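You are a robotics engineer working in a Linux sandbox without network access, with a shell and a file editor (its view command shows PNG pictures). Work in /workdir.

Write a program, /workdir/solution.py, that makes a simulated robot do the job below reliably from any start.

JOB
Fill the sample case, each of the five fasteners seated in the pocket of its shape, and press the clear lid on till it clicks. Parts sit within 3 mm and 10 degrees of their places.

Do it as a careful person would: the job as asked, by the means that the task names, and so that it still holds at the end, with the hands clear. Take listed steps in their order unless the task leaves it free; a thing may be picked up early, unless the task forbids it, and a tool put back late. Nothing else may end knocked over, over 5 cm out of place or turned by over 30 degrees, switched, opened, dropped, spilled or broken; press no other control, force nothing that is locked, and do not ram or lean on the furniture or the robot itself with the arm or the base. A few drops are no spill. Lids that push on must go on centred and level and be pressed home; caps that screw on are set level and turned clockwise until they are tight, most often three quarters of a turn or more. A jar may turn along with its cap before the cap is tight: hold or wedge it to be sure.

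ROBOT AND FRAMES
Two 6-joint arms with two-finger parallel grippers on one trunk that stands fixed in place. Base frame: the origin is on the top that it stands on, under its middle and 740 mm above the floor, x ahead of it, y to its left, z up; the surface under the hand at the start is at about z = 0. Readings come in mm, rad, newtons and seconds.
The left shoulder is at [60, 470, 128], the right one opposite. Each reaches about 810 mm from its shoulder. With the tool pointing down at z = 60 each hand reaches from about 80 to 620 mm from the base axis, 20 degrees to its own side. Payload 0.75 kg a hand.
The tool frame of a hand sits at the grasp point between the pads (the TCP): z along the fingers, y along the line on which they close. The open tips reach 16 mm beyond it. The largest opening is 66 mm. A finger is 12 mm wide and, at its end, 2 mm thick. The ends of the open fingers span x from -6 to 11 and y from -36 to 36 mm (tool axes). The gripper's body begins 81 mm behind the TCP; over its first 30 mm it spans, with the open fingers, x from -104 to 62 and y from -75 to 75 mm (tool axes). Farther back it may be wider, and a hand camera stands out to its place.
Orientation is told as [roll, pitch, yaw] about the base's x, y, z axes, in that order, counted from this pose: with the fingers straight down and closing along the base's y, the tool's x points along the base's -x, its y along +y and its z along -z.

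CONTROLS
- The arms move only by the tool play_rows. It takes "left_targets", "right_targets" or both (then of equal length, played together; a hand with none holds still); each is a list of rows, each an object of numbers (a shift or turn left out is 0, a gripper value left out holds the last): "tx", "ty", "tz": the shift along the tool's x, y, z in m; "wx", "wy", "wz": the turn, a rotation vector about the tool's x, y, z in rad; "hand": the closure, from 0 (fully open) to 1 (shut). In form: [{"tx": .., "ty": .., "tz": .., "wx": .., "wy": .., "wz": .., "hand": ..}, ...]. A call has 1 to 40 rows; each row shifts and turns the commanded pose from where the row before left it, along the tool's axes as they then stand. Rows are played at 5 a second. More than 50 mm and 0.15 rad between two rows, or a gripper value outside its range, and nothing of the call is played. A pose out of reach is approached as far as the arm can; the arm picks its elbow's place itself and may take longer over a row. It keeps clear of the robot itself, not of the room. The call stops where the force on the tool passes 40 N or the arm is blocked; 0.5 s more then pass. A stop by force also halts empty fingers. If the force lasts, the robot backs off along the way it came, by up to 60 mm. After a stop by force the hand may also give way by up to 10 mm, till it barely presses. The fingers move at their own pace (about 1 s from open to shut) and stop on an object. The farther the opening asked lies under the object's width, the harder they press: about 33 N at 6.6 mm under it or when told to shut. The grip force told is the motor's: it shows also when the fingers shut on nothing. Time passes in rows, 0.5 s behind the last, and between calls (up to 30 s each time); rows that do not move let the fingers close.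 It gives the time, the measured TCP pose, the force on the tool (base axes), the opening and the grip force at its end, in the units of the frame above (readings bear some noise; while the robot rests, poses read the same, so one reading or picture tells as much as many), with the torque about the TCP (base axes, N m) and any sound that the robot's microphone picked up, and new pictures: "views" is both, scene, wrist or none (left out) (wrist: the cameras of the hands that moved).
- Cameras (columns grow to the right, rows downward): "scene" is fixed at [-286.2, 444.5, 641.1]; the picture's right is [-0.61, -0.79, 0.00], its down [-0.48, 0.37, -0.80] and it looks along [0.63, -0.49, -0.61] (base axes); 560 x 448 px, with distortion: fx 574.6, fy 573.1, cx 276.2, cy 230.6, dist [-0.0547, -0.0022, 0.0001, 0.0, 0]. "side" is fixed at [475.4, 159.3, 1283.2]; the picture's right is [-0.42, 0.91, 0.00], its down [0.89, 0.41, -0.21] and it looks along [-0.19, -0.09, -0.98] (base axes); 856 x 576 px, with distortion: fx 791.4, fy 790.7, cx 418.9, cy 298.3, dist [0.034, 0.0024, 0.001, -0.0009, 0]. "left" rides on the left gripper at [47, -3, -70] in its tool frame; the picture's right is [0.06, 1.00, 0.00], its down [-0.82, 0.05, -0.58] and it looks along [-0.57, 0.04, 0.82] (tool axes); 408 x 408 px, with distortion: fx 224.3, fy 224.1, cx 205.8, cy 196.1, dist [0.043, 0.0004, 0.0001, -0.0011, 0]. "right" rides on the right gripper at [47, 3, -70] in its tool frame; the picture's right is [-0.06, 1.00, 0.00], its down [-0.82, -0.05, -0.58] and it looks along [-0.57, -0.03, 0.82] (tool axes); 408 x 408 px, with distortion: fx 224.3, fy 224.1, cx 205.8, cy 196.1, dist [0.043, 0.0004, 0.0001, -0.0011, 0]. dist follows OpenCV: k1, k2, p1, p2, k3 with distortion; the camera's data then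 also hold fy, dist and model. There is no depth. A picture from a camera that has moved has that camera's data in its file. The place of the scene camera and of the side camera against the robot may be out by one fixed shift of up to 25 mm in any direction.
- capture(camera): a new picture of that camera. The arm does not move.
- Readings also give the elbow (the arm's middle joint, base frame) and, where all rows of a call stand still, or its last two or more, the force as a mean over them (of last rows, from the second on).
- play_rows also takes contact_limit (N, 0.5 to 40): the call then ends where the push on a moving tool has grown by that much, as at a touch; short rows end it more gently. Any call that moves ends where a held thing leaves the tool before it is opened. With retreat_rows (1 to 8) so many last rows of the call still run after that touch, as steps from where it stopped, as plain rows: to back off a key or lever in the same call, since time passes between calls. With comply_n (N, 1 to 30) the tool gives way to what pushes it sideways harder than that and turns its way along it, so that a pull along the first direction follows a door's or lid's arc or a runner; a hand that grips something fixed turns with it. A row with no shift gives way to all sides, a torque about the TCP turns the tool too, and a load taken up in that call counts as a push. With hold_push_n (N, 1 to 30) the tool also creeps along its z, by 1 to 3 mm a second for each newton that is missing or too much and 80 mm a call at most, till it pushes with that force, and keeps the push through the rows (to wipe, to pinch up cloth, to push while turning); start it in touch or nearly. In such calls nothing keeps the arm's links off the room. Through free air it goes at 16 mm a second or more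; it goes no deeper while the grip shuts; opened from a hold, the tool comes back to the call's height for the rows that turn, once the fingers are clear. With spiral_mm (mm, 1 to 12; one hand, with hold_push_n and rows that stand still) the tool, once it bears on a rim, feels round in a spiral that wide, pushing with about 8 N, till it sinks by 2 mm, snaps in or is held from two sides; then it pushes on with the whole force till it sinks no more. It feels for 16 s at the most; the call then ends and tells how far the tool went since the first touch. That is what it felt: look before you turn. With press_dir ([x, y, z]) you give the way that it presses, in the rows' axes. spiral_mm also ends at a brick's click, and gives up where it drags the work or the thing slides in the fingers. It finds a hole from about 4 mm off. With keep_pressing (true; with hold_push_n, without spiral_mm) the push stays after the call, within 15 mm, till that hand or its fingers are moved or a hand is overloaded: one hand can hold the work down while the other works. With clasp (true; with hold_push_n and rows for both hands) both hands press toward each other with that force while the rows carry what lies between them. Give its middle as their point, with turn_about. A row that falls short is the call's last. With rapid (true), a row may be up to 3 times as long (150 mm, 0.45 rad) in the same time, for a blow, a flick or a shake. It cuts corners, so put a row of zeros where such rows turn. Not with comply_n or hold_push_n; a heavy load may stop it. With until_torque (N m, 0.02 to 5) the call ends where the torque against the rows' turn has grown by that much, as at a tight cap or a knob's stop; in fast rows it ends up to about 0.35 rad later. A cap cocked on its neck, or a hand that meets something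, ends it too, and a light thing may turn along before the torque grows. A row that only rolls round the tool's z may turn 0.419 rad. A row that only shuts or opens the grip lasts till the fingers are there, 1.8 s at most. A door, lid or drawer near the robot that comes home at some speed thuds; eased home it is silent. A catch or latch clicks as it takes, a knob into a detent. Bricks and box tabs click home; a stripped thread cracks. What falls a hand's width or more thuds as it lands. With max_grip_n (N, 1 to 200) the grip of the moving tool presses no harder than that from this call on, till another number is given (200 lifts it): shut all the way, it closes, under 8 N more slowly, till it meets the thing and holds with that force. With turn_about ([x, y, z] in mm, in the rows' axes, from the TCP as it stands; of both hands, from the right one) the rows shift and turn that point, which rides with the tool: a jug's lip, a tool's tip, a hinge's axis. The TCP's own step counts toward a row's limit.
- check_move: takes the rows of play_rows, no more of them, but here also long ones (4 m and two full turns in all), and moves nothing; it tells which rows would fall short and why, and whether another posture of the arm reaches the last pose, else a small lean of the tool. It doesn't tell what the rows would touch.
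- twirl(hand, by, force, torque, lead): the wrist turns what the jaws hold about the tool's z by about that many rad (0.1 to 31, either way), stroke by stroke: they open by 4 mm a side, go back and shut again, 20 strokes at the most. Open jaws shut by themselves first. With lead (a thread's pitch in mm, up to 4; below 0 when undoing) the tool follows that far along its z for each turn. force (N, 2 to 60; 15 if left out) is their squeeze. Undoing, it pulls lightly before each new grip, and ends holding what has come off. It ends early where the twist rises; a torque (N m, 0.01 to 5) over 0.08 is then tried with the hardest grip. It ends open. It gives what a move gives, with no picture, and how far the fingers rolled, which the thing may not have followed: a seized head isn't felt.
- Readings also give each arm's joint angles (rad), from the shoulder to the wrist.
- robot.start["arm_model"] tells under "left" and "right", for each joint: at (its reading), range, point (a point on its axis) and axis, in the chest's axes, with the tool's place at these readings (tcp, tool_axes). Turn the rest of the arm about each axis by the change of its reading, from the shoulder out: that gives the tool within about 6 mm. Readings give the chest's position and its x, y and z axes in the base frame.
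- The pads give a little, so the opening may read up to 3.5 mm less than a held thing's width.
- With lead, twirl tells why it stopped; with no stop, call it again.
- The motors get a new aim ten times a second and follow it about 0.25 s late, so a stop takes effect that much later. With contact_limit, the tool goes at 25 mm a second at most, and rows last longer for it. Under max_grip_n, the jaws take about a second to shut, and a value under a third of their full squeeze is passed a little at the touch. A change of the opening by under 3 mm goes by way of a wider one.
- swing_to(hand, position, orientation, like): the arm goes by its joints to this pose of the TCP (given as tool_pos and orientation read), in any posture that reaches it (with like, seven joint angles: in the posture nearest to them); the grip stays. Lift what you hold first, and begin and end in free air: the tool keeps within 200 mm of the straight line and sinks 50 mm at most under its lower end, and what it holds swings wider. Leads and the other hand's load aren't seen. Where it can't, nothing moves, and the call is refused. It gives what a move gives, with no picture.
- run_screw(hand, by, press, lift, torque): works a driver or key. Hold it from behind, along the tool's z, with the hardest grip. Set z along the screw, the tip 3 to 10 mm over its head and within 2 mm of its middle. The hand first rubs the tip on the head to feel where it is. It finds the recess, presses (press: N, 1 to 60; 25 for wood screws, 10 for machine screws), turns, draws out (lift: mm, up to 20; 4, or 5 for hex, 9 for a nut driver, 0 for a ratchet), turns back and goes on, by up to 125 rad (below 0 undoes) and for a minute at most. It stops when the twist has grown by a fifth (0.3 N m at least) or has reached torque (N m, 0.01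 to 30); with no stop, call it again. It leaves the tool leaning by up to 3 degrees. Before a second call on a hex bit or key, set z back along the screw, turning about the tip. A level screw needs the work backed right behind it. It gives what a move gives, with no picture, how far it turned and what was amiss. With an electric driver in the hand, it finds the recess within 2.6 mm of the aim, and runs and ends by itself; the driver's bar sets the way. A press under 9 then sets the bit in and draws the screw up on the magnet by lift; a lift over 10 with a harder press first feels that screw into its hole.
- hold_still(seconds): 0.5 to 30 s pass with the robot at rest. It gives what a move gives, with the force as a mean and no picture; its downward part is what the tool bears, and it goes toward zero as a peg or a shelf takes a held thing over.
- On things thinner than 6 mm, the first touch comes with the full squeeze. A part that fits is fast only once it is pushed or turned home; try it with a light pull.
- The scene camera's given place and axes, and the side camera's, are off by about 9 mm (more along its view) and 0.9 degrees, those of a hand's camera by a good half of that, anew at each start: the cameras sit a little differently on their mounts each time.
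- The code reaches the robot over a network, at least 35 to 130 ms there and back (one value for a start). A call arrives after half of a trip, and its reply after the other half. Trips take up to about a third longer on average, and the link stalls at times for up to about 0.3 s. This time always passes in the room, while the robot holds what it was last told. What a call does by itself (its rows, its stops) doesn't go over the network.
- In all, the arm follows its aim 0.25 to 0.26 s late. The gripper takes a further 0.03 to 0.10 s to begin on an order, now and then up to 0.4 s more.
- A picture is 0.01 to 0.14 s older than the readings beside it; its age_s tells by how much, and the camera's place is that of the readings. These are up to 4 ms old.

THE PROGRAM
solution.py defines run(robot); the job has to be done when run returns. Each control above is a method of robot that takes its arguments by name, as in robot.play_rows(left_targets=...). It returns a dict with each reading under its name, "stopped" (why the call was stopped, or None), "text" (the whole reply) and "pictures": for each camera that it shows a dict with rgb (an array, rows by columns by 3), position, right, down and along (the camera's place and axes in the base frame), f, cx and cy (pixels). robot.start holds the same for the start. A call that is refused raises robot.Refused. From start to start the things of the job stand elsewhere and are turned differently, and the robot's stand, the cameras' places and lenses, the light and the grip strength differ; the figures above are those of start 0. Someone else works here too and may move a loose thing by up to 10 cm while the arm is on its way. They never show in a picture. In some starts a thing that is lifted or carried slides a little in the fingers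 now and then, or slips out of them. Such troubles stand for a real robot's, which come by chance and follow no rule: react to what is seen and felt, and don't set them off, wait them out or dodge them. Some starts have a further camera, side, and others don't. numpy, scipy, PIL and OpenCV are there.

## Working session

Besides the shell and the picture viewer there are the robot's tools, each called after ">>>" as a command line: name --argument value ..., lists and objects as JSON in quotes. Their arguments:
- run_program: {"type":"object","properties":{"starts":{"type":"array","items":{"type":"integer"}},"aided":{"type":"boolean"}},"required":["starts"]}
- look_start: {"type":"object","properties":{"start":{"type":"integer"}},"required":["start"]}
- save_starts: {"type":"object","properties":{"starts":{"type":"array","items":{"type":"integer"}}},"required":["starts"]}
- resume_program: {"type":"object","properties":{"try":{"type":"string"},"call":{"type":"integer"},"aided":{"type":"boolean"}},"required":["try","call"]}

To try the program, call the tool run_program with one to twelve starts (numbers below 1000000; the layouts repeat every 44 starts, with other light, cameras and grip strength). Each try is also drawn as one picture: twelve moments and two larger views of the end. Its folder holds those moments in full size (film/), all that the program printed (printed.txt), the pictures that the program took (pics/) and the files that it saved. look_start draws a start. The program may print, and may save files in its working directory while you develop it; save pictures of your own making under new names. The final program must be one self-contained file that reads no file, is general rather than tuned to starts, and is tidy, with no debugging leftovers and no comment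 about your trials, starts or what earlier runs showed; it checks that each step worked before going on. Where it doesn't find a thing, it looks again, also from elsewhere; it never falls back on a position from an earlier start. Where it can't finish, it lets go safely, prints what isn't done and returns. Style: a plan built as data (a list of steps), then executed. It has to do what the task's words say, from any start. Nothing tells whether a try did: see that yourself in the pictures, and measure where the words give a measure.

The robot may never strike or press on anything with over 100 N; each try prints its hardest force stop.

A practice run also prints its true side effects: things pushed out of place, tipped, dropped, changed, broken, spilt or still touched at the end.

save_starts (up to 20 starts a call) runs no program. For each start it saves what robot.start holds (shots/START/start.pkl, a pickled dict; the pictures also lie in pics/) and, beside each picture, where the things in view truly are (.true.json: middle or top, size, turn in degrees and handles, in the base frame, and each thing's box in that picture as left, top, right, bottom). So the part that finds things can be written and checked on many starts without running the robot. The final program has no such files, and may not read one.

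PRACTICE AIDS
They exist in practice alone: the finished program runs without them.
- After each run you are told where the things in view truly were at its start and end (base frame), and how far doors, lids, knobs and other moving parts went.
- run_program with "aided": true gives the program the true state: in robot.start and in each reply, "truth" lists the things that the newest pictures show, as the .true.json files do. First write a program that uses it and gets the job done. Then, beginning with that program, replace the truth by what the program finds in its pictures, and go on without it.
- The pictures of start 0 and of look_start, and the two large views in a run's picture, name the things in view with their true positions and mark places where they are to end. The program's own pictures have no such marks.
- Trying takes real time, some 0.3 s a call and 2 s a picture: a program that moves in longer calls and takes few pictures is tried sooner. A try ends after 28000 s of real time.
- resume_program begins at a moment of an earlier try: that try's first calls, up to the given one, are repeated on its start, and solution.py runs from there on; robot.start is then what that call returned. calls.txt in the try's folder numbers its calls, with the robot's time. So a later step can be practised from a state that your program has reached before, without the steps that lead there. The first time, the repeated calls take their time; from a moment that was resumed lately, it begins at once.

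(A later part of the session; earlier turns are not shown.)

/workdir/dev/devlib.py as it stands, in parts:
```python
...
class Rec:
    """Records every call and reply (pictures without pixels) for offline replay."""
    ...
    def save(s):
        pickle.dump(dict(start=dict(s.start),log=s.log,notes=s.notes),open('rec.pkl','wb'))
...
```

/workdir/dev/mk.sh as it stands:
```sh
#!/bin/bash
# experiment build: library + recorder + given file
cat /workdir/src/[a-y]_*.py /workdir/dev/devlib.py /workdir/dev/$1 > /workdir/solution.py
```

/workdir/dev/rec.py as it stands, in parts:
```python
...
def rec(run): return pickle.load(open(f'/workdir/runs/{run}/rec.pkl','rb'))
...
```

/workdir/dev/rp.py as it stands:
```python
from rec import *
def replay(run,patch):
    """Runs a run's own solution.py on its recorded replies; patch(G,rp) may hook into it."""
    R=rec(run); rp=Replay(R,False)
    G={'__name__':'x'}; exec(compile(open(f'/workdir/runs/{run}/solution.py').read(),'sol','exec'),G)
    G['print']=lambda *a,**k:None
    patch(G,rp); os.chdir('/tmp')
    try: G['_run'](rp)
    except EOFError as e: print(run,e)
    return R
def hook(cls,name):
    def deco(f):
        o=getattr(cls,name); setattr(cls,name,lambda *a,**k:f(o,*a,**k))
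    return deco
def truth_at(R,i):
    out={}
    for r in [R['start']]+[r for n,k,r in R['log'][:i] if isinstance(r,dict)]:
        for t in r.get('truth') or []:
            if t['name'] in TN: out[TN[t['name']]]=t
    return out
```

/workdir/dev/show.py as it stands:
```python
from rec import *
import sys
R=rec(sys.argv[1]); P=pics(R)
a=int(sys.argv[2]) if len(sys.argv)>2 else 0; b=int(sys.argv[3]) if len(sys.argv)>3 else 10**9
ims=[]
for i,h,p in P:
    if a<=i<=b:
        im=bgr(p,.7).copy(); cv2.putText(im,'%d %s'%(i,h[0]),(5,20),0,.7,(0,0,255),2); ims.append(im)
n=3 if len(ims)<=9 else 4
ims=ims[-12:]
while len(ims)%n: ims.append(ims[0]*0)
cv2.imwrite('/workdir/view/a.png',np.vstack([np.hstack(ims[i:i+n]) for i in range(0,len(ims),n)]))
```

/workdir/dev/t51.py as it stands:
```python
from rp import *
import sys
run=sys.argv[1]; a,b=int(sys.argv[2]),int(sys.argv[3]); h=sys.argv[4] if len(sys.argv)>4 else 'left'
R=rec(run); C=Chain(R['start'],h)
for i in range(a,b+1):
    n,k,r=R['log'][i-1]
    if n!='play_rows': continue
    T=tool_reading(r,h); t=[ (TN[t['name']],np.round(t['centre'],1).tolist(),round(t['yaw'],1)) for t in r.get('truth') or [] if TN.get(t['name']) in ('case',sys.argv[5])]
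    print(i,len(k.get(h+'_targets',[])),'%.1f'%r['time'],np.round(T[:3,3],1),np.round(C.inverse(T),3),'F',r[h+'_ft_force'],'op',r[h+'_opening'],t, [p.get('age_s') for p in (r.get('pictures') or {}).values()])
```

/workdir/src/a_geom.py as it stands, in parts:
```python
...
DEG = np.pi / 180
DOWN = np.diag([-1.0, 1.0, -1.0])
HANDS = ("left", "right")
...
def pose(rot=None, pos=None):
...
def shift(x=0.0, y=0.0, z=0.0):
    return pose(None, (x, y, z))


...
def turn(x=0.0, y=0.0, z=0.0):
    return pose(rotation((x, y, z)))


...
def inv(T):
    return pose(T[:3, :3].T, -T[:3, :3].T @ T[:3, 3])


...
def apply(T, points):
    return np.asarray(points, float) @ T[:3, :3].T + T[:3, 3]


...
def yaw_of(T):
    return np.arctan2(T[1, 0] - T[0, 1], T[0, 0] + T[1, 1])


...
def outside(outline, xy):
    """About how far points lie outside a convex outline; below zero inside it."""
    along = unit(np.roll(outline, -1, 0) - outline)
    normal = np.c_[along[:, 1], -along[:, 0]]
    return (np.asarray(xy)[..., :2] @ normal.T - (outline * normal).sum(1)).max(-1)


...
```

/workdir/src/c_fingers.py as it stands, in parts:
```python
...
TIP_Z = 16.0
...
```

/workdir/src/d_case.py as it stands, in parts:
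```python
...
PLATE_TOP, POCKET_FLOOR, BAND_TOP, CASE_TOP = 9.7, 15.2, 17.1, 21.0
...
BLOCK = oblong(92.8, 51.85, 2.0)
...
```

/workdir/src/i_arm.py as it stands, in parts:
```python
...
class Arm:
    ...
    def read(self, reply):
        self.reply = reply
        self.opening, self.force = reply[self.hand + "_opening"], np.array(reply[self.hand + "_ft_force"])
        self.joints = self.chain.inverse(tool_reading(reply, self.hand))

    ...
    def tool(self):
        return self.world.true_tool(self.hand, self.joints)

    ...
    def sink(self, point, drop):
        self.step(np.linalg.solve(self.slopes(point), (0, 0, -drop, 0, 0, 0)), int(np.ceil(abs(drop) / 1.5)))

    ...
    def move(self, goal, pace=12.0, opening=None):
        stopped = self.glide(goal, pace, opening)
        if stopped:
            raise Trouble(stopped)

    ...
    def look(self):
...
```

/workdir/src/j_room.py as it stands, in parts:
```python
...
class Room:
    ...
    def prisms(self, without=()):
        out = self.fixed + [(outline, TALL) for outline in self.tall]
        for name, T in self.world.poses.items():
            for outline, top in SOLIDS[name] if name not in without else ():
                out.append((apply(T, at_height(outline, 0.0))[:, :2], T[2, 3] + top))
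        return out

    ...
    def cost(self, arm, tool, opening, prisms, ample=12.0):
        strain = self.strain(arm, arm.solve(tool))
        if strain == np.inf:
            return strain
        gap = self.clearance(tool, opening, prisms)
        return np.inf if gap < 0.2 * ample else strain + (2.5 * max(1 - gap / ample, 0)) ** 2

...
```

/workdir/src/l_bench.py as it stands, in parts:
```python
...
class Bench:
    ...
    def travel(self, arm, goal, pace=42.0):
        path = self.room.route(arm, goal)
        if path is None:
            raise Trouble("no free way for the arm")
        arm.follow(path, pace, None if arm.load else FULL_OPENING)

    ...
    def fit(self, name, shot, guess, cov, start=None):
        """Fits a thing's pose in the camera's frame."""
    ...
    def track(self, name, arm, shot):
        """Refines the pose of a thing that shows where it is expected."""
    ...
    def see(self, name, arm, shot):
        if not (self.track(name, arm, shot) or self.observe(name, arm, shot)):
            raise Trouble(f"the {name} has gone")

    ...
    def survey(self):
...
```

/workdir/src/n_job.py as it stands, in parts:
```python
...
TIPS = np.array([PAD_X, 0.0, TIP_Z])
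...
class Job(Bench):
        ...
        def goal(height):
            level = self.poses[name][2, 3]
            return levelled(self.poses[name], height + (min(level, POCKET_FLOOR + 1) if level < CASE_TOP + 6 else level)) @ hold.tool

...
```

```bash
cd /workdir && for s in 9 11; do echo "=== $s"; cut -c1-200 runs/026_start$s/exp.txt | head -60; done
```

```text
=== 9
21   find lid (392,55,0,112°) (427,49,0,111°) calls 3 lid 0.82/180 lid 0.82/179
24   find buckle (319,186,0,105°) (346,207,0,100°) calls 3 buck 1.00/130 buck 1.00/130
27   find cube (221,172,0,23°) (259,159,-0,23°) calls 3 cube 1.00/80 cube 1.00/80
30   find two-hole (79,39,0,105°) (108,39,0,90°) calls 3 two- 1.00/81 two- 1.00/81
33   find ball (217,61,0,0°) (244,43,-0,2°) calls 3 ball 0.96/50 ball 1.00/52
36   find wheel (295,352,0,15°) (321,369,0,9°) calls 3 whee 1.00/88 whee 1.00/88
39   find buckle (343,205,0,99°) (338,201,0,99°) calls 3 buck 1.00/112 buck 0.98/110
40   pick buckle left (338,201,0,99°) lean 20 r 387 t=47
51     opening 48.9 [-0.10  0.07 -0.95 -0.09 -0.10  0.04] buck 0.97/169 buck 0.97/169 buck 0.97/215 buck 0.97/177
54     sight  slid [-0.04 -0.23  0.24 -0.22 -0.24 -0.09] F1 buck 0.96/175 case 0.91/91
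56     sight [ 0.70 -0.48 24.98 -0.50  0.13  0.06] [ 0.83 -0.37 24.74 -1.20  0.37  0.31] F3 buck 0.96/174 case 0.93/102
61     sight [ 0.40 -0.78 10.24  0.15  0.11  0.34] [ 0.62 -0.95 10.15  0.32  0.12  0.22] F2 buck 0.98/177 case 0.73/106
79     sight [-0.43 -0.20  5.70  0.57 -0.03  0.43] [-0.59 -0.48  5.36  1.03  0.39  0.62] F13 buck 0.98/181 case 0.62/78
83 >> seat the buckle: the case has gone
86   find buckle (149,338,20,83°) (149,338,15,82°) calls 3 buck 0.97/114 buck 0.48/51 buck 0.27/28 buck 0.97/114
88   pick buckle left (149,338,15,82°) lean 30 r 159 t=94
92     opening 48.9  buck 1.00/135 buck 0.40/48 buck 0.11/13 buck 0.08/10 buck 1.00/135 buck 0.41/82
92 >> seat the buckle: the buckle isn't where it was
96   find buckle (149,338,15,82°) (149,338,15,83°) calls 3 buck 0.86/99 buck 0.48/50 buck 0.31/33 buck 0.84/97
98   pick buckle left (149,343,15,83°) lean 30 r 155 t=107
106   ! ['stopped in row 1 (left hand): the force on the tool passed its limit at 40 N (the readings are from after the stop); the commanded pose is now the measured one'] [150.56 334.80 40.09] [ 0.80
110     opening 50.1  buck 0.99/134 buck 0.42/51 buck 0.21/26 buck 0.15/18 buck 1.00/135 buck 1.00/203
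110 >> seat the buckle: the fingers missed the buckle
113   find buckle (151,343,15,83°) (149,343,15,83°) calls 3 buck 0.88/100 buck 0.42/44 buck 0.31/33 buck 0.88/99
115   pick buckle left (149,343,15,83°) lean 30 r 155 t=127
123     opening 30.9 [ 0.57 -0.00 -4.94  0.00  0.00  0.00] buck 1.00/133 buck 0.39/47 buck 0.18/22 buck 0.12/14 buck 1.00/133 buck 1.00/205
134   set down buckle (248,336,-0,120°)
137   find buckle (248,336,-0,120°) (149,343,15,83°) calls 3 buck 1.00/112 buck 1.00/112
139   pick buckle left (149,343,15,83°) lean 30 r 155 t=160
141     opening 65.7 
141 >> seat the buckle: the buckle isn't where it was
150   find buckle (149,343,15,83°) (149,343,15,83°) calls 9 buck 1.00/113 buck 1.00/113
152   pick buckle left (149,343,15,83°) lean 30 r 155 t=174
154     opening 65.7 
154 >> seat the buckle: the buckle isn't where it was
163   find buckle (149,343,15,83°) (149,343,15,83°) calls 9 buck 1.00/112 buck 1.00/112
165   pick buckle left (149,343,15,83°) lean 30 r 155 t=188
167     opening 65.7 
167 >> seat the buckle: the buckle isn't where it was
170   find cube (255,157,-0,24°) (255,157,0,23°) calls 3 cube 1.00/67 cube 1.00/67
171   pick cube left (254,157,0,23°) lean 0 r 368 t=195
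183     opening 17.7 [ 1.00  0.13 -0.32  0.05 -1.12 -0.27] cube 1.00/97 cube 1.00/97 cube 1.00/126 cube 0.81/66
186     sight  slid [-0.08  0.11  0.42  0.16  0.28 -0.20] F0 cube 1.00/82 case 0.63/56
188     sight [ 1.73  1.72 25.59  0.19 -0.40 -0.29] [ 1.82  1.76 25.05  0.12 -0.45 -0.09] F3 cube 1.00/80 case 0.89/88
192     sight [-2.04  0.18 10.70 -0.02  0.33  0.36] [-2.17 -0.01 10.82  0.12  0.62  0.06] F3 cube 1.00/81 case 0.92/54
211     sight [ 0.01  0.29  6.33  0.25 -0.13 -0.20] [-0.09  0.06  6.10  0.32  0.02 -0.67] F10 cube 1.00/81 case 0.97/83
215     seat cube True 1.00 [ 0.09  0.03 -0.07]
218   find two-hole (107,37,0,91°) (106,38,-0,90°) calls 3 two- 0.70/60 two- 0.69/59
219   pick two-hole left (106,38,-0,90°) lean 40 r 435 t=246
230     opening 34.5 [-0.24  1.82 -0.22 -0.88  0.01 -0.16] two- 0.97/87 two- 0.89/79 two- 0.99/90 two- 0.98/88 two- 0.98/191 two- 0.86/120
242   set down two-hole (126,94,0,120°)
245   find two-hole (126,94,0,120°) (127,95,0,121°) calls 3 two- 1.00/92 two- 1.00/92
246   pick two-hole left (127,95,0,121°) lean 30 r 381 t=280
257     opening 18.9 [-0.22 -0.20 -0.54  0.03  0.01  0.97] two- 1.00/103 two- 1.00/103 two- 1.00/152 two- 0.92/101
260     sight  slid [-0.01  0.06  0.38 -0.10 -0.19 -0.88] F-1 two- 1.00/112 case 0.73/108
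262     sight [-0.97  1.06 61.91 -0.20  0.29 -0.29] [-0.98  0.88 61.95 -0.25  0.19 -0.57] F0 two- 1.00/112 case 0.74/109
280     sight [-0.20  0.74 61.28 -0.25  0.30 -0.70] [-0.23  0.65 61.29 -0.28  0.25 -0.81] F-1 two- 1.00/112 case 0.74/110
326     sight [-1.32 -0.24 59.40 -0.70  0.11 -0.40] [-1.37 -0.48 59.43 -0.71  0.07 -0.47] F1 two- 1.00/112 case 0.70/104
328     sight [-3.42  1.12 26.74  0.12  0.54 -0.00] [-3.28  1.11 26.60  0.09  0.41  0.08] F3 two- 1.00/112 case 0.65/85
335     sight [-1.83 -0.39 10.18 -0.07  0.43 -0.19] [-1.72 -0.42 10.23 -0.12  0.38 -0.22] F2 two- 1.00/112 case 0.56/59
=== 11
19   find case (202,282,0,-178°) (109,287,-0,-31°) calls 9 case 0.19/53 case 0.35/76 case 0.87/236 case 0.45/125 case 0.87/230
25   find lid (372,113,0,90°) (358,121,0,85°) calls 3 lid 0.78/206 lid 0.21/35 lid 0.13/29 lid 0.14/23 lid 0.78/206
29   find buckle (385,-169,0,82°) (373,-146,-0,78°) calls 4 buck 1.00/111 buck 1.00/111
33   find cube (244,128,0,75°) (232,139,0,79°) calls 4 cube 1.00/70 cube 1.00/70
36   find two-hole (254,52,0,172°) (240,65,-0,172°) calls 3 two- 1.00/89 two- 1.00/89
39   find ball (272,284,-0,0°) (255,280,-0,6°) calls 3 ball 0.98/56 ball 0.96/55
42   find wheel (436,291,0,172°) (391,309,-0,-11°) calls 3 whee 1.00/91 whee 0.90/82
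46   find buckle (373,-146,-0,78°) (368,-149,-0,78°) calls 4 buck 1.00/108 buck 1.00/108
50   find case (99,319,0,-15°) (95,311,0,-16°) calls 4 case 0.84/335 case 0.44/174 case 0.84/335
53   find case (95,311,0,-16°) (95,311,0,-17°) calls 3 case 0.88/347 case 0.45/179 case 0.88/349
55   pick buckle right (368,-149,-0,78°) lean 0 r 445 t=85
68     opening 31.0 [-4.09  0.12 -0.43  0.45  0.52 -0.05] buck 1.00/133 buck 1.00/133 buck 0.99/181 buck 1.00/180
78   set down buckle (311,-52,0,60°)
82   find buckle (311,-52,0,60°) (292,-41,-0,75°) calls 4 buck 0.80/100 buck 0.37/11 buck 0.16/5 buck 0.38/12 buck 0.81/100
83   pick buckle left (292,-41,-0,75°) lean 30 r 561 t=122
94     opening 49.3 [-0.63  0.64  0.76 -0.47  1.36  0.53] buck 0.98/121 buck 0.98/121 buck 0.87/151 buck 0.78/111
102   find case (96,311,0,-17°) (96,294,-0,-18°) calls 3 case 0.83/126 case 0.42/65 case 0.83/126
102     sight  slid [ 0.14  0.34  0.25 -0.21  1.11 -1.00] F-3 case 0.83/126 case 0.42/65 case 0.83/126
102 >> seat the buckle: the case isn't where it was
144   ! ['heard: thud', 'stopped in row 21 (left hand): the held thing left the tool; the commanded pose is now the measured one'] [405.41 436.39 312.77] [ 6.00  0.20  3.70]
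144   find case (96,294,-0,-18°) (111,276,0,76°) calls 35 case 0.11/17 case 0.09/11 case 0.11/11 case 0.13/29 case 0.14/27
144     sight  slid [ 0.16  0.04 -1.12 -0.15  0.07  0.12] F4 case 0.45/131 case 0.38/110 case 0.32/84 case 0.23/57 case 0.13/55 case 0.14/58
144 >> seat the buckle: stopped in row 21 (left hand): the held thing left the tool; the commanded pose is now the measured one
179   find buckle (406,434,0,18°) (391,453,-0,126°) calls 33 buck 0.21/22 buck 0.28/26 buck 0.51/43 buck 0.98/102 buck 0.98/102
180   pick buckle left (391,453,-0,126°) lean 0 r 331 t=253
191     opening 31.0 [-3.30  0.34  0.16  1.23 -1.39  0.04] buck 0.74/99 buck 0.76/100 buck 0.86/159 buck 0.87/163
205   find case (111,276,0,76°) (190,279,1,18°) calls 9 case 0.17/41 case 0.10/25 case 0.84/191 case 0.37/78 case 0.19/39
205     sight  slid [ 0.29 -0.21  0.59  0.21 -0.87  0.10] F3 case 0.17/41 case 0.10/25 case 0.84/191 case 0.37/78 case 0.19/39
205 >> seat the buckle: the case isn't where it was
207 >> seat the buckle: no place to put the buckle down
209 >> seat the buckle: no place to put the buckle down
211 >> seat the buckle: no place to put the buckle down
211   find cube (236,158,-0,142°) (236,158,-0,142°) calls 0
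211 >> seat the cube: no free way for the arm
213   find cube (236,158,-0,142°) (236,158,-0,142°) calls 0
213 >> seat the cube: no free way for the arm
215   find cube (236,158,-0,142°) (236,158,-0,142°) calls 0
215 >> seat the cube: no free way for the arm
217   find cube (236,158,-0,142°) (236,158,-0,142°) calls 0
217 >> seat the cube: no free way for the arm
219   find cube (236,158,-0,142°) (236,158,-0,142°) calls 0
219 >> seat the cube: no free way for the arm
221   find cube (236,158,-0,142°) (236,158,-0,142°) calls 0
221 >> seat the cube: no free way for the arm
221   find two-hole (249,89,-0,-126°) (249,89,-0,-126°) calls 0
221 >> seat the two-hole: no free way for the arm
223   find two-hole (249,89,-0,-126°) (249,89,-0,-126°) calls 0
223 >> seat the two-hole: no free way for the arm
225   find two-hole (249,89,-0,-126°) (249,89,-0,-126°) calls 0
225 >> seat the two-hole: no free way for the arm
227   find two-hole (249,89,-0,-126°) (249,89,-0,-126°) calls 0
227 >> seat the two-hole: no free way for the arm
229   find two-hole (249,89,-0,-126°) (249,89,-0,-126°) calls 0
229 >> seat the two-hole: no free way for the arm
231   find two-hole (249,89,-0,-126°) (249,89,-0,-126°) calls 0
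231 >> seat the two-hole: no free way for the arm
231   find ball (245,294,-0,63°) (245,294,-0,63°) calls 0
231 >> seat the ball: no free way for the arm
233   find ball (245,294,-0,63°) (245,294,-0,63°) calls 0
233 >> seat the ball: no free way for the arm
```

```bash
cd /workdir && for s in 10; do echo "=== $s"; cut -c1-200 runs/026_start$s/exp.txt | head -80; done
```

```text
=== 10
47   find lid (542,-495,0,135°) (478,65,-0,100°) calls 34 lid 0.91/280 lid 0.12/12 lid 0.07/5 lid 0.14/11 lid 0.91/281
50   find buckle (240,1,0,60°) (231,5,0,66°) calls 3 buck 1.00/110 buck 1.00/110
53   find cube (396,235,0,60°) (378,235,-0,67°) calls 3 cube 0.98/64 cube 1.00/65
56   find two-hole (357,-10,0,90°) (351,-8,-0,96°) calls 3 two- 1.00/84 two- 1.00/84
59   find ball (292,-53,0,0°) (288,-51,-0,-0°) calls 3 ball 1.00/52 ball 1.00/52
62   find wheel (326,349,0,-68°) (314,354,-0,-65°) calls 3 whee 0.98/87 whee 0.98/87
65   find buckle (232,5,0,66°) (232,6,0,66°) calls 3 buck 1.00/107 buck 1.00/107
66   pick buckle left (233,6,0,64°) lean 0 r 495 t=88
79     opening 30.9 [-0.61  0.10  1.36  0.49 -1.85  0.09] buck 0.96/129 buck 0.96/129 buck 0.95/188 buck 0.99/190
93   find case (235,183,0,-38°) (233,182,-0,-38°) calls 9 case 0.29/55 case 0.37/56 case 0.94/124 case 0.73/76 case 0.94/124
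93     sight  slid [-0.12 -0.05 -2.06  0.23  0.42 -0.03] F3 case 0.29/55 case 0.37/56 case 0.94/124 case 0.73/76 case 0.94/124
93 >> seat the buckle: the case isn't where it was
98     sight  slid [ 0.14 -0.04 -0.34 -0.04 -0.15 -0.05] F-0 buck 0.97/182 case 0.56/93
100     sight [ 0.60  1.23 25.36 -0.11 -0.37  0.13] [ 0.16  1.73 23.46 -0.27  0.26  0.36] F3 buck 0.94/174 case 0.52/82
104     sight [-0.82  1.14 10.76  0.24  0.35 -0.02] [-1.10  1.31 10.49 -0.11 -0.16 -0.07] F3 buck 1.00/185 case 0.56/76
124     sight [-0.54  0.32  5.96 -0.62 -0.02  0.28] [-0.85  0.12  5.72 -0.71  1.52  0.50] F10 buck 0.97/178 case 0.65/86
128     seat buckle True 0.86 [-0.17  0.25 -0.11]
131   find cube (379,240,-0,66°) (381,240,0,66°) calls 3 cube 1.00/65 cube 1.00/65
132   pick cube left (381,240,0,66°) lean 0 r 395 t=152
142     opening 17.9 [-0.19  0.14 -1.13  0.11 -0.23  0.07] cube 1.00/86 cube 1.00/86 cube 1.00/110 cube 1.00/72
145     sight  slid [-0.16 -0.09  0.52 -0.01  0.34  0.02] F-3 cube 0.95/69 case 0.80/55
147     sight [ 0.94  0.63 25.84  0.42 -0.11 -0.07] [ 0.45 -0.01 25.98  0.38  0.15 -0.04] F3 cube 1.00/71 case 0.97/69
151     sight [ 0.58  0.32 10.67  0.29 -0.26 -0.18] [ 0.13 -0.30 10.74  0.14 -0.09 -0.04] F3 cube 1.00/73 case 0.90/61
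170     sight [ 0.22  0.46  3.60 -0.10 -0.26  0.18] [ 0.03  0.11  3.37 -0.20 -0.46  0.13] F14 cube 0.93/66 case 0.89/54
174     seat cube True 1.00 [ 0.04 -0.29  0.22]
177   find two-hole (355,-4,-0,94°) (355,-3,-0,94°) calls 3 two- 1.00/84 two- 1.00/84
178   pick two-hole left (355,-4,-0,94°) lean 20 r 558 t=201
188     opening 18.9 [ 0.40  0.02  0.29 -0.10 -0.81 -0.18] two- 1.00/91 two- 1.00/91 two- 1.00/133 two- 0.98/92
191     sight  slid [-0.06 -0.11  0.60  0.07 -0.22  0.36] F-1 two- 1.00/94 case 0.83/133
193     sight [ 2.23 -0.38 25.39 -0.23 -0.55  0.52] [ 2.10 -0.02 24.41 -0.37 -0.58  0.78] F2 two- 0.98/94 case 0.75/118
198     sight [ 0.86  0.36  9.95  0.22 -0.13 -0.45] [ 0.82  0.50 10.01  0.19 -0.18 -0.43] F3 two- 0.98/93 case 0.71/104
220     sight [-0.19 -0.35  4.86  0.08 -0.06 -0.63] [-0.13 -0.11  4.93 -0.00 -0.07 -0.34] F9 two- 0.99/96 case 0.73/103
224     seat two-hole True 0.92 [-0.18  0.70 -0.78]
227   find ball (290,-47,-0,-4°) (291,-47,-0,-4°) calls 3 ball 1.00/46 ball 1.00/46
228   pick ball left (291,-47,-0,-4°) lean 20 r 566 t=256
232     opening 35.8  ball 1.00/67 ball 1.00/68 ball 0.00/0
232 >> seat the ball: the ball isn't where it was
236   find ball (291,-47,-0,-4°) (316,3,-0,-3°) calls 3 ball 1.00/60 ball 1.00/60
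237   pick ball left (316,3,-0,-3°) lean 10 r 532 t=264
249     opening 17.2 [-1.05  0.72 -0.68 -0.06 -0.06  0.07] ball 0.97/58 ball 0.98/59 ball 1.00/83 ball 1.00/50
252     sight  slid [ 0.12 -0.12 -3.65 -0.66  0.54 -0.19] F-2 ball 0.47/24 ball 0.96/48 case 0.75/73
254     sight [-0.29 -0.21 26.46  0.16  0.54 -0.16] [-0.70 -0.22 25.47  0.17  0.52 -0.15] F3 ball 0.98/49 case 0.72/75
257     sight [-0.83 -0.93 10.75 -0.01 -0.12  0.27] [-0.70 -0.95 10.78 -0.01 -0.27  0.28] F3 ball 1.00/50 case 0.62/73
274     sight [ 0.97  0.48  3.01  0.55 -0.35  0.35] [ 0.97  0.34  3.02  0.56 -0.34  0.40] F1 ball 0.94/48 case 0.69/66
278     seat ball True 0.89 [ 0.68  0.66  0.18]
281   find wheel (320,367,-0,-67°) (321,365,0,-67°) calls 3 whee 1.00/97 whee 1.00/98
282   pick wheel left (321,365,0,-67°) lean 0 r 281 t=314
292     opening 32.9 [-0.06  1.78 -0.21 -0.09  0.21  0.00] whee 1.00/117 whee 1.00/117 whee 0.99/158 whee 1.00/117
295     sight  slid [-0.07 -0.09  0.23 -0.16 -0.13 -0.19] F-1 whee 0.98/115 case 0.88/82
297     sight [-2.37  1.79 22.64 -0.04 -0.10 -0.18] [-2.53  1.99 22.30 -0.07 -0.26  0.11] F2 whee 0.99/117 case 0.77/66
304     sight [ 3.30 -3.09 10.43 -0.21 -0.61  0.21] [ 3.29 -3.32 10.51 -0.29 -0.60  0.32] F3 whee 0.99/119 case 0.68/39
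326     sight [-0.07 -0.74  3.13  0.55  0.58 -0.14] [-0.26 -0.15  2.74  0.54  0.52  0.13] F11 whee 1.00/119 case 0.66/38
330     seat wheel True 1.00 [ 0.09  0.10  0.34]
333     seat buckle True 1.00 [-1.58 -0.51 -1.15]
333     seat cube True 1.00 [ 0.89 -1.50  0.20]
333     seat two-hole True 1.00 [-0.36 -1.20 -0.04]
333     seat ball True 0.93 [ 0.98 -0.04 -0.10]
333     seat wheel True 0.97 [-2.36 -0.31  0.01]
336     seat buckle True 1.00 [-0.09  0.75  0.52]
336     seat cube True 1.00 [-0.68  1.30  0.17]
336     seat two-hole True 1.00 [ 0.57  0.23  0.20]
336     seat ball True 0.97 [-1.11  0.40 -0.01]
336     seat wheel True 1.00 [ 1.47  0.24  0.05]
339   find lid (479,68,-0,96°) (479,66,-0,97°) calls 3 lid 0.94/355 lid 0.08/10 lid 0.10/13 lid 0.04/4 lid 0.95/356
340   pick lid left (479,66,-0,97°) lean 20 r 582 t=370
351     opening 13.3 [-0.51  0.42  0.63  0.48 -0.58 -0.39] lid 0.10/18 lid 0.14/29 lid 0.08/21 lid 0.96/360 lid 0.92/271 lid 0.92/190
354   ! ['stopped in row 1 (left hand): the held thing left the tool; the commanded pose is now the measured one'] [241.88 172.73 123.75] [-2.30  2.00 -1.30]
354     sight  slid [ 0.00  0.00  0.00  0.00  0.00  0.00] F-1 lid 0.15/26 lid 0.20/37
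354 >> press the lid on: the lid has shifted in the hand
376   find lid (235,179,0,-39°) (233,170,0,142°) calls 20 lid 0.15/26 lid 0.06/11 lid 0.09/18 lid 0.02/4 lid 0.51/97
376 >> press the lid on: no way to take the lid
445   find lid (233,170,0,142°) None calls 69 lid 0.13/24 lid 0.16/29 lid 0.15/46 lid 0.11/29 lid 0.11/34
445 >> press the lid on: the lid is nowhere to be seen
506   find lid None None calls 61 lid 0.23/52 lid 0.04/9 lid 0.12/36 lid 0.09/28 lid 0.12/28
506 >> press the lid on: the lid is nowhere to be seen
567   find lid None None calls 61 lid 0.04/11 lid 0.23/53 lid 0.10/32 lid 0.10/32 lid 0.12/28
567 >> press the lid on: the lid is nowhere to be seen
629   find lid None None calls 62 lid 0.05/12 lid 0.10/22 lid 0.11/34 lid 0.11/34 lid 0.09/22
629 >> press the lid on: the lid is nowhere to be seen
630 >> Not done: press the lid on
```

```bash
cd /workdir/dev && cat > t52.py <<'EOF'
from rp import *
import sys
run=sys.argv[1]; end=int(sys.argv[2]); beg=int(sys.argv[3]) if len(sys.argv)>3 else 0
R=rec(run)
def patch(G,rp):
    @hook(G['World'],'learn')
    def _(o,W,exp,fit):
        if rp.i>end: raise EOFError('done')
        o(W,exp,fit)
        if rp.i<beg: return
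        name=[n for n,s in W.slots.items() if n not in HANDS and exp[2][0,s][0]==1][0]
        h=[h for h in HANDS if np.abs(exp[2][:,W.slots[h]]).max()>0][0]
        t=truth_at(R,rp.i).get(name); T=W.poses[name]
        print(rp.i,h[0],name,'%.2f/%d'%(fit.share,fit.good),'est %.0f %.0f %.0f %.0f°'%(*T[:3,3],yaw_of(T)/DEG),'true',t and (t['centre'],t['yaw']),'q',np.round(W.errors[h][:6]/DEG,1))
replay(run,patch)
EOF
python t52.py 026_start11 210
```

```text
Still running in the background as job /tmp/bash_jobs.1000/9a6f065df296 (pid 5937).
```

```bash
cat /tmp/bash_jobs.1000/9a6f065df296/stdout /tmp/bash_jobs.1000/9a6f065df296/stderr; top -bn1 | head -12
```

```text
top - 18:21:26 up  8:38,  0 users,  load average: 1.01, 0.95, 0.63
Tasks: 83 total, 2 running, 81 sleep, 0 d-sleep, 0 stopped, 0 zombie
%Cpu(s): 46.5 us,  2.3 sy,  0.0 ni, 46.5 id,  0.0 wa,  0.0 hi,  0.0 si,  4.7 st 
MiB Mem :   3984.7 total,   3499.7 free,    498.6 used,    214.2 buff/cache     
MiB Swap:      0.0 total,      0.0 free,      0.0 used.   3486.1 avail Mem 

  PID USER      PR  NI    VIRT    RES    SHR S  %CPU  %MEM     TIME+ COMMAND
 5940 agent     20   0  682964 228320  51904 R  98.7   5.6   9:44.12 python3.13
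    1 root      10 -10   66876  13852   9916 S   0.0   0.3   1:36.28 process_a+
    2 root      20   0       0      0      0 S   0.0   0.0   0:00.00 kthreadd
    3 root      20   0       0      0      0 S   0.0   0.0   0:00.00 pool_work+
    4 root       0 -20       0      0      0 I   0.0   0.0   0:00.00 kworker/R+
```

```bash
kill -- -$(cat /tmp/bash_jobs.1000/9a6f065df296/pid); cd /workdir/dev && tail -2 ../runs/026_start11/exp.txt; timeout 100 python -u -X faulthandler -c "
import faulthandler,sys; faulthandler.dump_traceback_later(90)
sys.argv=['x','026_start11','210']; exec(open('t52.py').read())" 2>&1 | cut -c1-200 | tail -60
```

```text
271 >> Not done: seat the buckle; seat the cube; seat the two-hole; seat the ball; seat the wheel; check the filling; press the lid on; take the hands clear
271 cpu 522
19 l case 0.87/230 est 109 287 -0 -31° true ([117.0, 287.0, 11.0], -32.0) q [-0.1 -0.  -0.1  0.9  2.1  0.1]
22 l case 0.86/310 est 107 287 -0 -31° true ([117.0, 287.0, 11.0], -32.0) q [ 0.1 -0.2  0.1  1.1  2.1  0.3]
25 l lid 0.78/206 est 358 121 0 85° true ([368.0, 127.0, 25.0], -94.0) q [ 0.3 -0.  -0.1  0.9  1.9 -1.6]
29 r buckle 1.00/111 est 373 -146 -0 78° true ([372.0, -144.0, 7.0], -102.0) q [-0.2 -0.4 -0.2  1.4  0.3 -0.2]
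33 l cube 1.00/70 est 232 139 0 79° true ([242.0, 143.0, 11.0], 170.0) q [ 0.3  0.  -0.1  0.9  1.9 -1.6]
36 l two-hole 1.00/89 est 240 65 -0 172° true ([250.0, 69.0, 7.0], 174.0) q [ 0.2 -0.  -0.1  0.9  1.9 -1.6]
39 l ball 0.96/55 est 255 280 -0 6° true ([263.0, 283.0, 11.0], 136.0) q [ 0.2 -0.  -0.1  0.9  1.9 -1.6]
42 l wheel 0.90/82 est 391 309 -0 -11° true ([439.0, 307.0, 7.0], -25.0) q [ 0.4 -0.6  2.   1.   4.6 16.1]
46 r buckle 1.00/108 est 368 -149 -0 78° true ([372.0, -144.0, 7.0], -102.0) q [-0.2 -0.4 -0.   1.3  1.1 -0.4]
50 l case 0.84/335 est 95 311 0 -16° true ([117.0, 287.0, 11.0], -32.0) q [ 0.3 -0.7  2.1  1.2  4.4 15.1]
53 l case 0.88/349 est 95 311 0 -17° true ([117.0, 287.0, 11.0], -32.0) q [ 0.3 -0.8  2.1  1.2  4.3 14.4]
57 r buckle 1.00/133 est 369 -140 -0 77° true ([372.0, -144.0, 7.0], -102.0) q [-0.7 -0.2  0.   3.4  0.3 -0. ]
59 r buckle 0.99/181 est 369 -139 0 77° true ([372.0, -144.0, 7.0], -102.0) q [-0.6 -0.1 -0.2  3.5  0.3 -0.4]
82 l buckle 0.81/100 est 292 -41 -0 75° true ([315.0, -56.0, 7.0], -120.0) q [ 0.1 -1.   2.2  1.1  4.3 14.3]
85 l buckle 0.98/121 est 301 -49 0 74° true ([315.0, -56.0, 7.0], -120.0) q [-0.1 -0.8  2.2  1.2  4.2 14.2]
87 l buckle 0.87/151 est 302 -47 0 73° true ([315.0, -56.0, 7.0], -120.0) q [-0.1 -0.9  1.8  1.2  4.7 13.4]
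102 l case 0.83/126 est 96 294 -0 -18° true ([117.0, 287.0, 11.0], -32.0) q [-0.1 -0.8  1.8  1.2  4.7 13.1]
179 l buckle 0.98/102 est 391 453 -0 126° true ([422.0, 448.0, 7.0], 112.0) q [-0.1 -0.8  1.8  1.3  4.7 13.1]
182 l buckle 0.76/100 est 393 447 -0 127° true ([422.0, 448.0, 7.0], 112.0) q [-0.  -1.   1.9  1.3  4.5 13.1]
184 l buckle 0.86/159 est 393 446 -0 127° true ([422.0, 448.0, 7.0], 112.0) q [-0.1 -1.   2.2  1.4  4.1 13.1]
205 l case 0.19/39 est 190 279 1 18° true ([117.0, 287.0, 11.0], -32.0) q [ 0.9  2.7  1.1 -1.5  4.9 62.2]
Timeout (0:01:30)!
Thread 0x00007f4d294b7780 (most recent call first):
  File "sol", line 86 in unit
  File "sol", line 125 in outside
  File "sol", line 957 in <genexpr>
  File "sol", line 957 in gap
  File "sol", line 965 in clearance
  File "sol", line 1003 in route
  File "sol", line 1197 in look_at
  File "sol", line 1304 in look_for
  File "sol", line 1309 in find
  File "sol", line 1446 in fetch
  File "sol", line 1537 in carry
  File "sol", line 1579 in stow
  File "sol", line 1655 in carry_out
  File "sol", line 1665 in run
  File "/workdir/dev/rp.py", line 8 in replay
  File "<string>", line 15 in <module>
  File "<string>", line 3 in <module>
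```

```bash
cd /workdir/dev && python t51.py 026_start10 120 128 left buckle | cut -c1-200; python t51.py 026_start10 351 358 left buckle| cut -c1-200; python t51.py 026_start10 351 356 left lid | cut -c1-200; python show.py 026_start10 124 128; cp ../view/a.png ../view/b.png; python show.py 026_start10 333 376
```

```text
120 1 140.8 [211.5 226.3  45.2] [ 0.99 -0.02  2.25  0.05  0.92  0.26] F [1.5, -3.1, 5.7] op 30.9 [('case', [240.0, 164.0, 11.0], -39.0), ('buckle', [207.0, 225.0, 27.0], -39.0)] []
121 1 141.5 [211.5 226.3  45.1] [ 0.99 -0.02  2.25  0.05  0.92  0.26] F [2.1, -1.7, 5.2] op 30.9 [('case', [240.0, 164.0, 11.0], -39.0), ('buckle', [207.0, 225.0, 27.0], -39.0)] []
122 1 142.3 [211.5 226.3  45.1] [ 0.99 -0.02  2.25  0.05  0.92  0.26] F [2.1, -1.2, 5.1] op 30.9 [('case', [240.0, 164.0, 11.0], -39.0), ('buckle', [207.0, 225.0, 27.0], -39.0)] []
123 1 143.1 [211.5 226.3  44.9] [ 0.99 -0.02  2.26  0.05  0.92  0.26] F [3.7, -3.5, 10.3] op 30.9 [('case', [240.0, 164.0, 11.0], -39.0), ('buckle', [207.0, 225.0, 26.0], -39.0)] []
124 1 143.8 [211.5 226.1  44.8] [ 0.99 -0.02  2.25  0.05  0.92  0.26] F [2.9, -4.3, 10.0] op 30.9 [('case', [240.0, 164.0, 11.0], -39.0), ('buckle', [207.0, 225.0, 26.0], -39.0)] [0.024]
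125 2 145.9 [211.5 226.   44.8] [ 0.99 -0.02  2.26  0.05  0.92  0.26] F [1.3, -1.2, 0.2] op 48.9 [('case', [240.0, 164.0, 11.0], -39.0), ('buckle', [207.0, 224.0, 24.0], -39.0)] []
126 1 146.7 [211.5 226.   44.8] [ 0.99 -0.02  2.26  0.05  0.92  0.26] F [0.8, -2.0, 0.7] op 48.9 [('case', [240.0, 164.0, 11.0], -39.0), ('buckle', [207.0, 224.0, 24.0], -39.0)] []
127 4 148.0 [211.5 229.1  86.5] [ 0.98 -0.1   2.19  0.04  1.09  0.27] F [-1.0, -2.0, -4.2] op 48.9 [('case', [240.0, 164.0, 11.0], -39.0), ('buckle', [207.0, 224.0, 24.0], -39.0)] []
128 1 148.8 [211.5 229.1  86.9] [ 0.98 -0.1   2.19  0.04  1.09  0.27] F [0.5, -1.0, -5.2] op 48.9 [('case', [240.0, 164.0, 11.0], -39.0), ('buckle', [207.0, 224.0, 24.0], -39.0)] [0.029]
351 1 383.9 [485.9  61.3  53.7] [0.68 0.75 1.04 0.29 1.12 2.26] F [-2.5, 1.8, 3.6] op 13.3 [('case', [240.0, 164.0, 11.0], -39.0), ('buckle', [208.0, 224.0, 24.0], -39.0)] [0.037]
353 20 388.7 [250.2 159.8 124.6] [0.96 0.3  1.56 0.12 1.63 0.24] F [4.7, -7.6, -0.3] op 0.0 [('case', [240.0, 164.0, 11.0], -39.0), ('buckle', [208.0, 224.0, 24.0], -39.0)] []
354 1 389.4 [249.5 160.6 124.6] [0.96 0.3  1.57 0.12 1.63 0.24] F [-2.3, 2.0, -1.3] op 0.0 [('case', [240.0, 164.0, 11.0], -39.0), ('buckle', [208.0, 224.0, 24.0], -39.0)] [0.048]
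355 2 390.5 [249.5 160.5 124.6] [0.96 0.3  1.57 0.12 1.63 0.24] F [-0.9, 1.8, -0.5] op 0.0 [('case', [240.0, 164.0, 11.0], -39.0), ('buckle', [208.0, 224.0, 24.0], -39.0)] []
356 1 391.2 [249.6 160.5 124.7] [0.96 0.3  1.57 0.12 1.64 0.24] F [-1.2, 2.0, 0.0] op 0.0 [('case', [240.0, 164.0, 11.0], -39.0), ('buckle', [208.0, 224.0, 24.0], -39.0)] []
358 2 392.4 [264.5 149.3 182.6] [0.94 0.25 1.42 0.12 1.73 0.41] F [0.0, -2.0, -4.2] op 63.4 [('case', [240.0, 164.0, 11.0], -39.0), ('buckle', [208.0, 224.0, 24.0], -39.0)] []
351 1 383.9 [485.9  61.3  53.7] [0.68 0.75 1.04 0.29 1.12 2.26] F [-2.5, 1.8, 3.6] op 13.3 [('case', [240.0, 164.0, 11.0], -39.0), ('lid', [486.0, 51.0, 25.0], -83.0)] [0.037]
353 20 388.7 [250.2 159.8 124.6] [0.96 0.3  1.56 0.12 1.63 0.24] F [4.7, -7.6, -0.3] op 0.0 [('case', [240.0, 164.0, 11.0], -39.0), ('lid', [243.0, 158.0, 44.0], 142.0)] []
354 1 389.4 [249.5 160.6 124.6] [0.96 0.3  1.57 0.12 1.63 0.24] F [-2.3, 2.0, -1.3] op 0.0 [('case', [240.0, 164.0, 11.0], -39.0), ('lid', [243.0, 158.0, 44.0], 142.0)] [0.048]
355 2 390.5 [249.5 160.5 124.6] [0.96 0.3  1.57 0.12 1.63 0.24] F [-0.9, 1.8, -0.5] op 0.0 [('case', [240.0, 164.0, 11.0], -39.0), ('lid', [243.0, 158.0, 44.0], 142.0)] []
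356 1 391.2 [249.6 160.5 124.7] [0.96 0.3  1.57 0.12 1.64 0.24] F [-1.2, 2.0, 0.0] op 0.0 [('case', [240.0, 164.0, 11.0], -39.0), ('lid', [243.0, 158.0, 44.0], 142.0)] []
```

View /workdir/view/a.png

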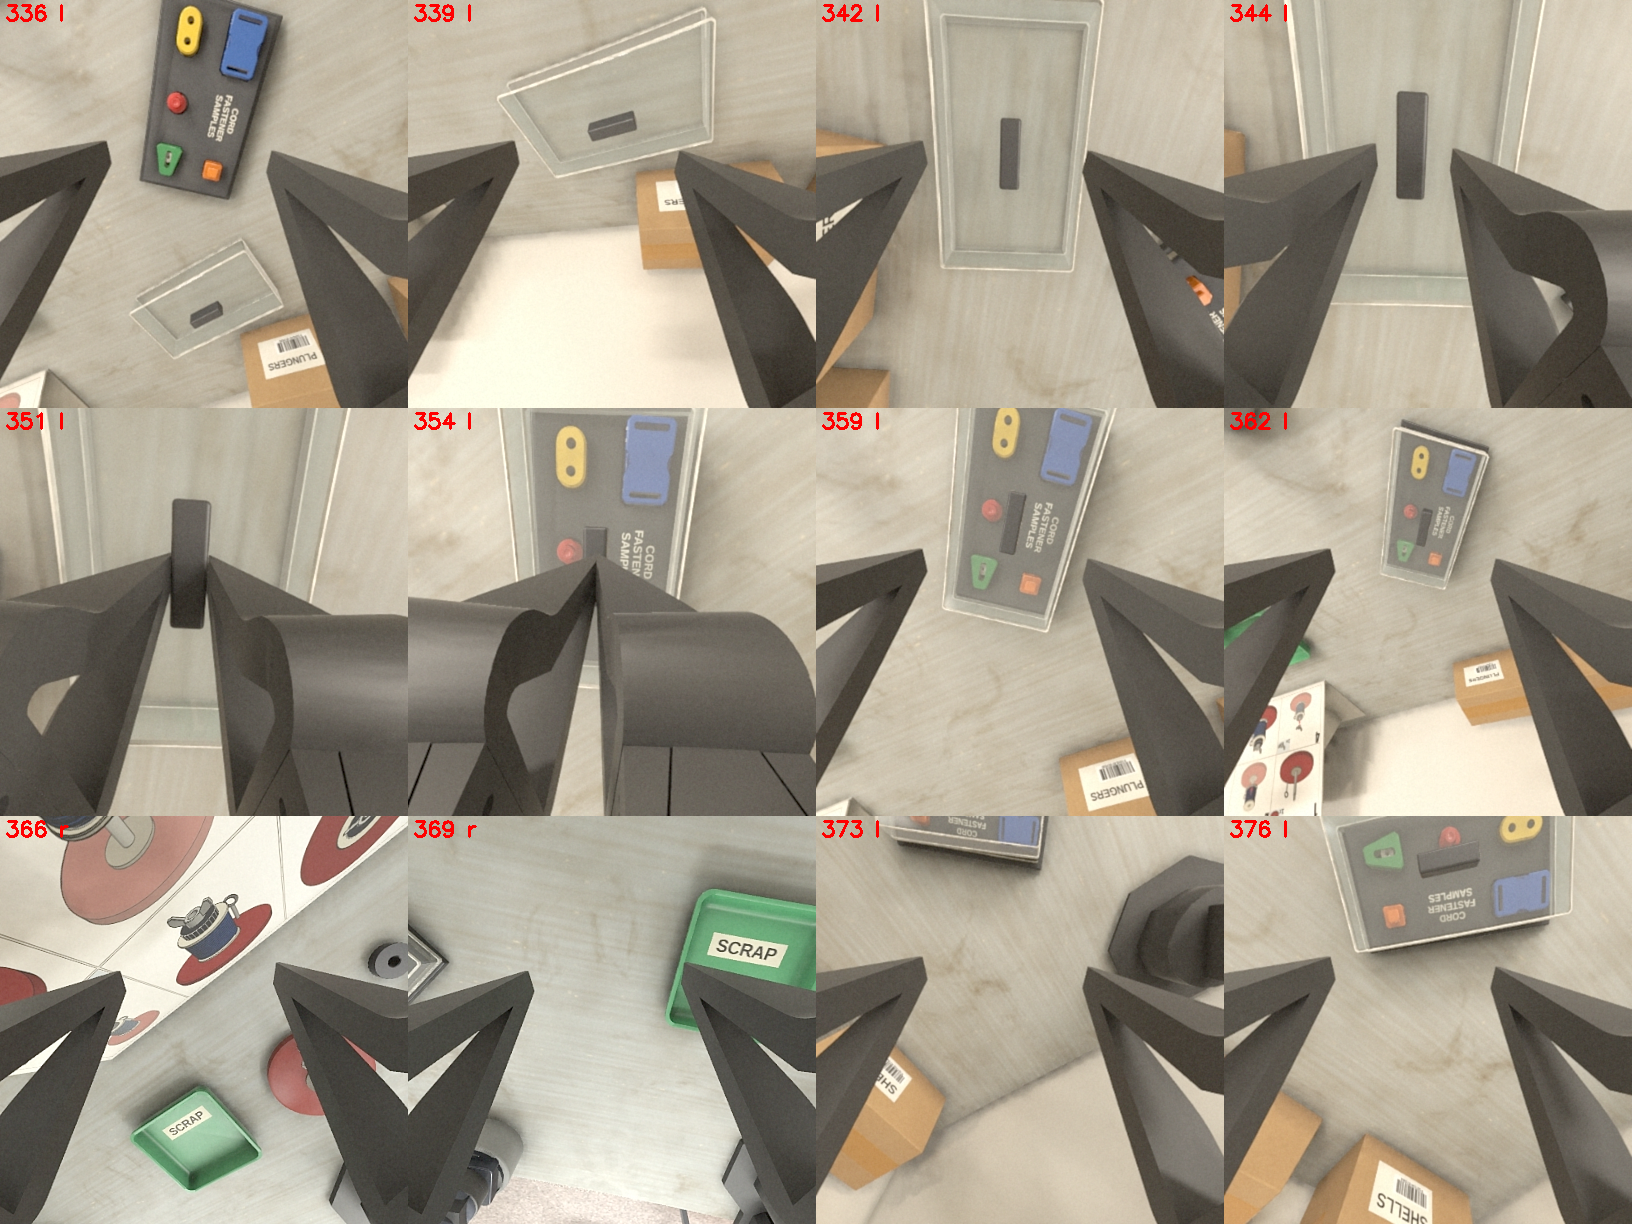

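```bash
cd /workdir && cat > dev/e20.py <<'EOF'
def run(robot):
    R=Rec(robot); J=Job(R); J.survey(); arm=J.arms[0]
    np.set_printoptions(precision=2,suppress=True,linewidth=170)
    for lean in (0,-30,-15,15,30,45):
        C=J.poses['case']; best=None
        for ang in range(0,360,30):
            rel=shift(3,26,CASE_TOP)@turn(z=ang*DEG)@pose(DOWN)@turn(y=-lean*DEG)@shift(-2.5,0,-TIP_Z)
            ahead=apply(rel,(-45.,0,0))
            c=J.room.cost(arm,C@shift(z=8)@rel,20.,J.room.prisms(['case']))+max(outside(BLOCK,ahead)+10,0)/20
            if best is None or c<best[0]: best=c,rel
        if best[0]==np.inf: print(lean,'no'); continue
        rel=best[1]; goal=lambda h:J.poses['case']@shift(z=h)@rel
        J.travel(arm,goal(60)); J.see('case',arm,arm.look()); arm.move(goal(25),10.,20.); J.track('case',arm,arm.look()); arm.move(goal(12),6.)
        ok=J.track('case',arm,arm.look()); out=[]
        for k in range(30):
            arm.sink(TIPS,0.8); out.append((round((inv(J.poses['case'])@arm.tool@shift(2.5,0,TIP_Z))[2,3]-CASE_TOP,1),arm.force[2]))
            if arm.force[2]>11: break
        ok2=J.track('case',arm,arm.look()); T=inv(J.poses['case'])@arm.tool
        print(lean,ok,ok2,'tip heights x=-6,-1,9,11:',np.array([min(apply(T,(x,s*11,TIP_Z))[2] for s in (-1,1)) for x in (-6,-1,9,11)])-CASE_TOP,[(float(a),b) for a,b in out[-7:]])
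        arm.move(shift(z=50)@arm.tool)
    R.save()
EOF
bash dev/mk.sh e20.py
```

```text
(no output)
```

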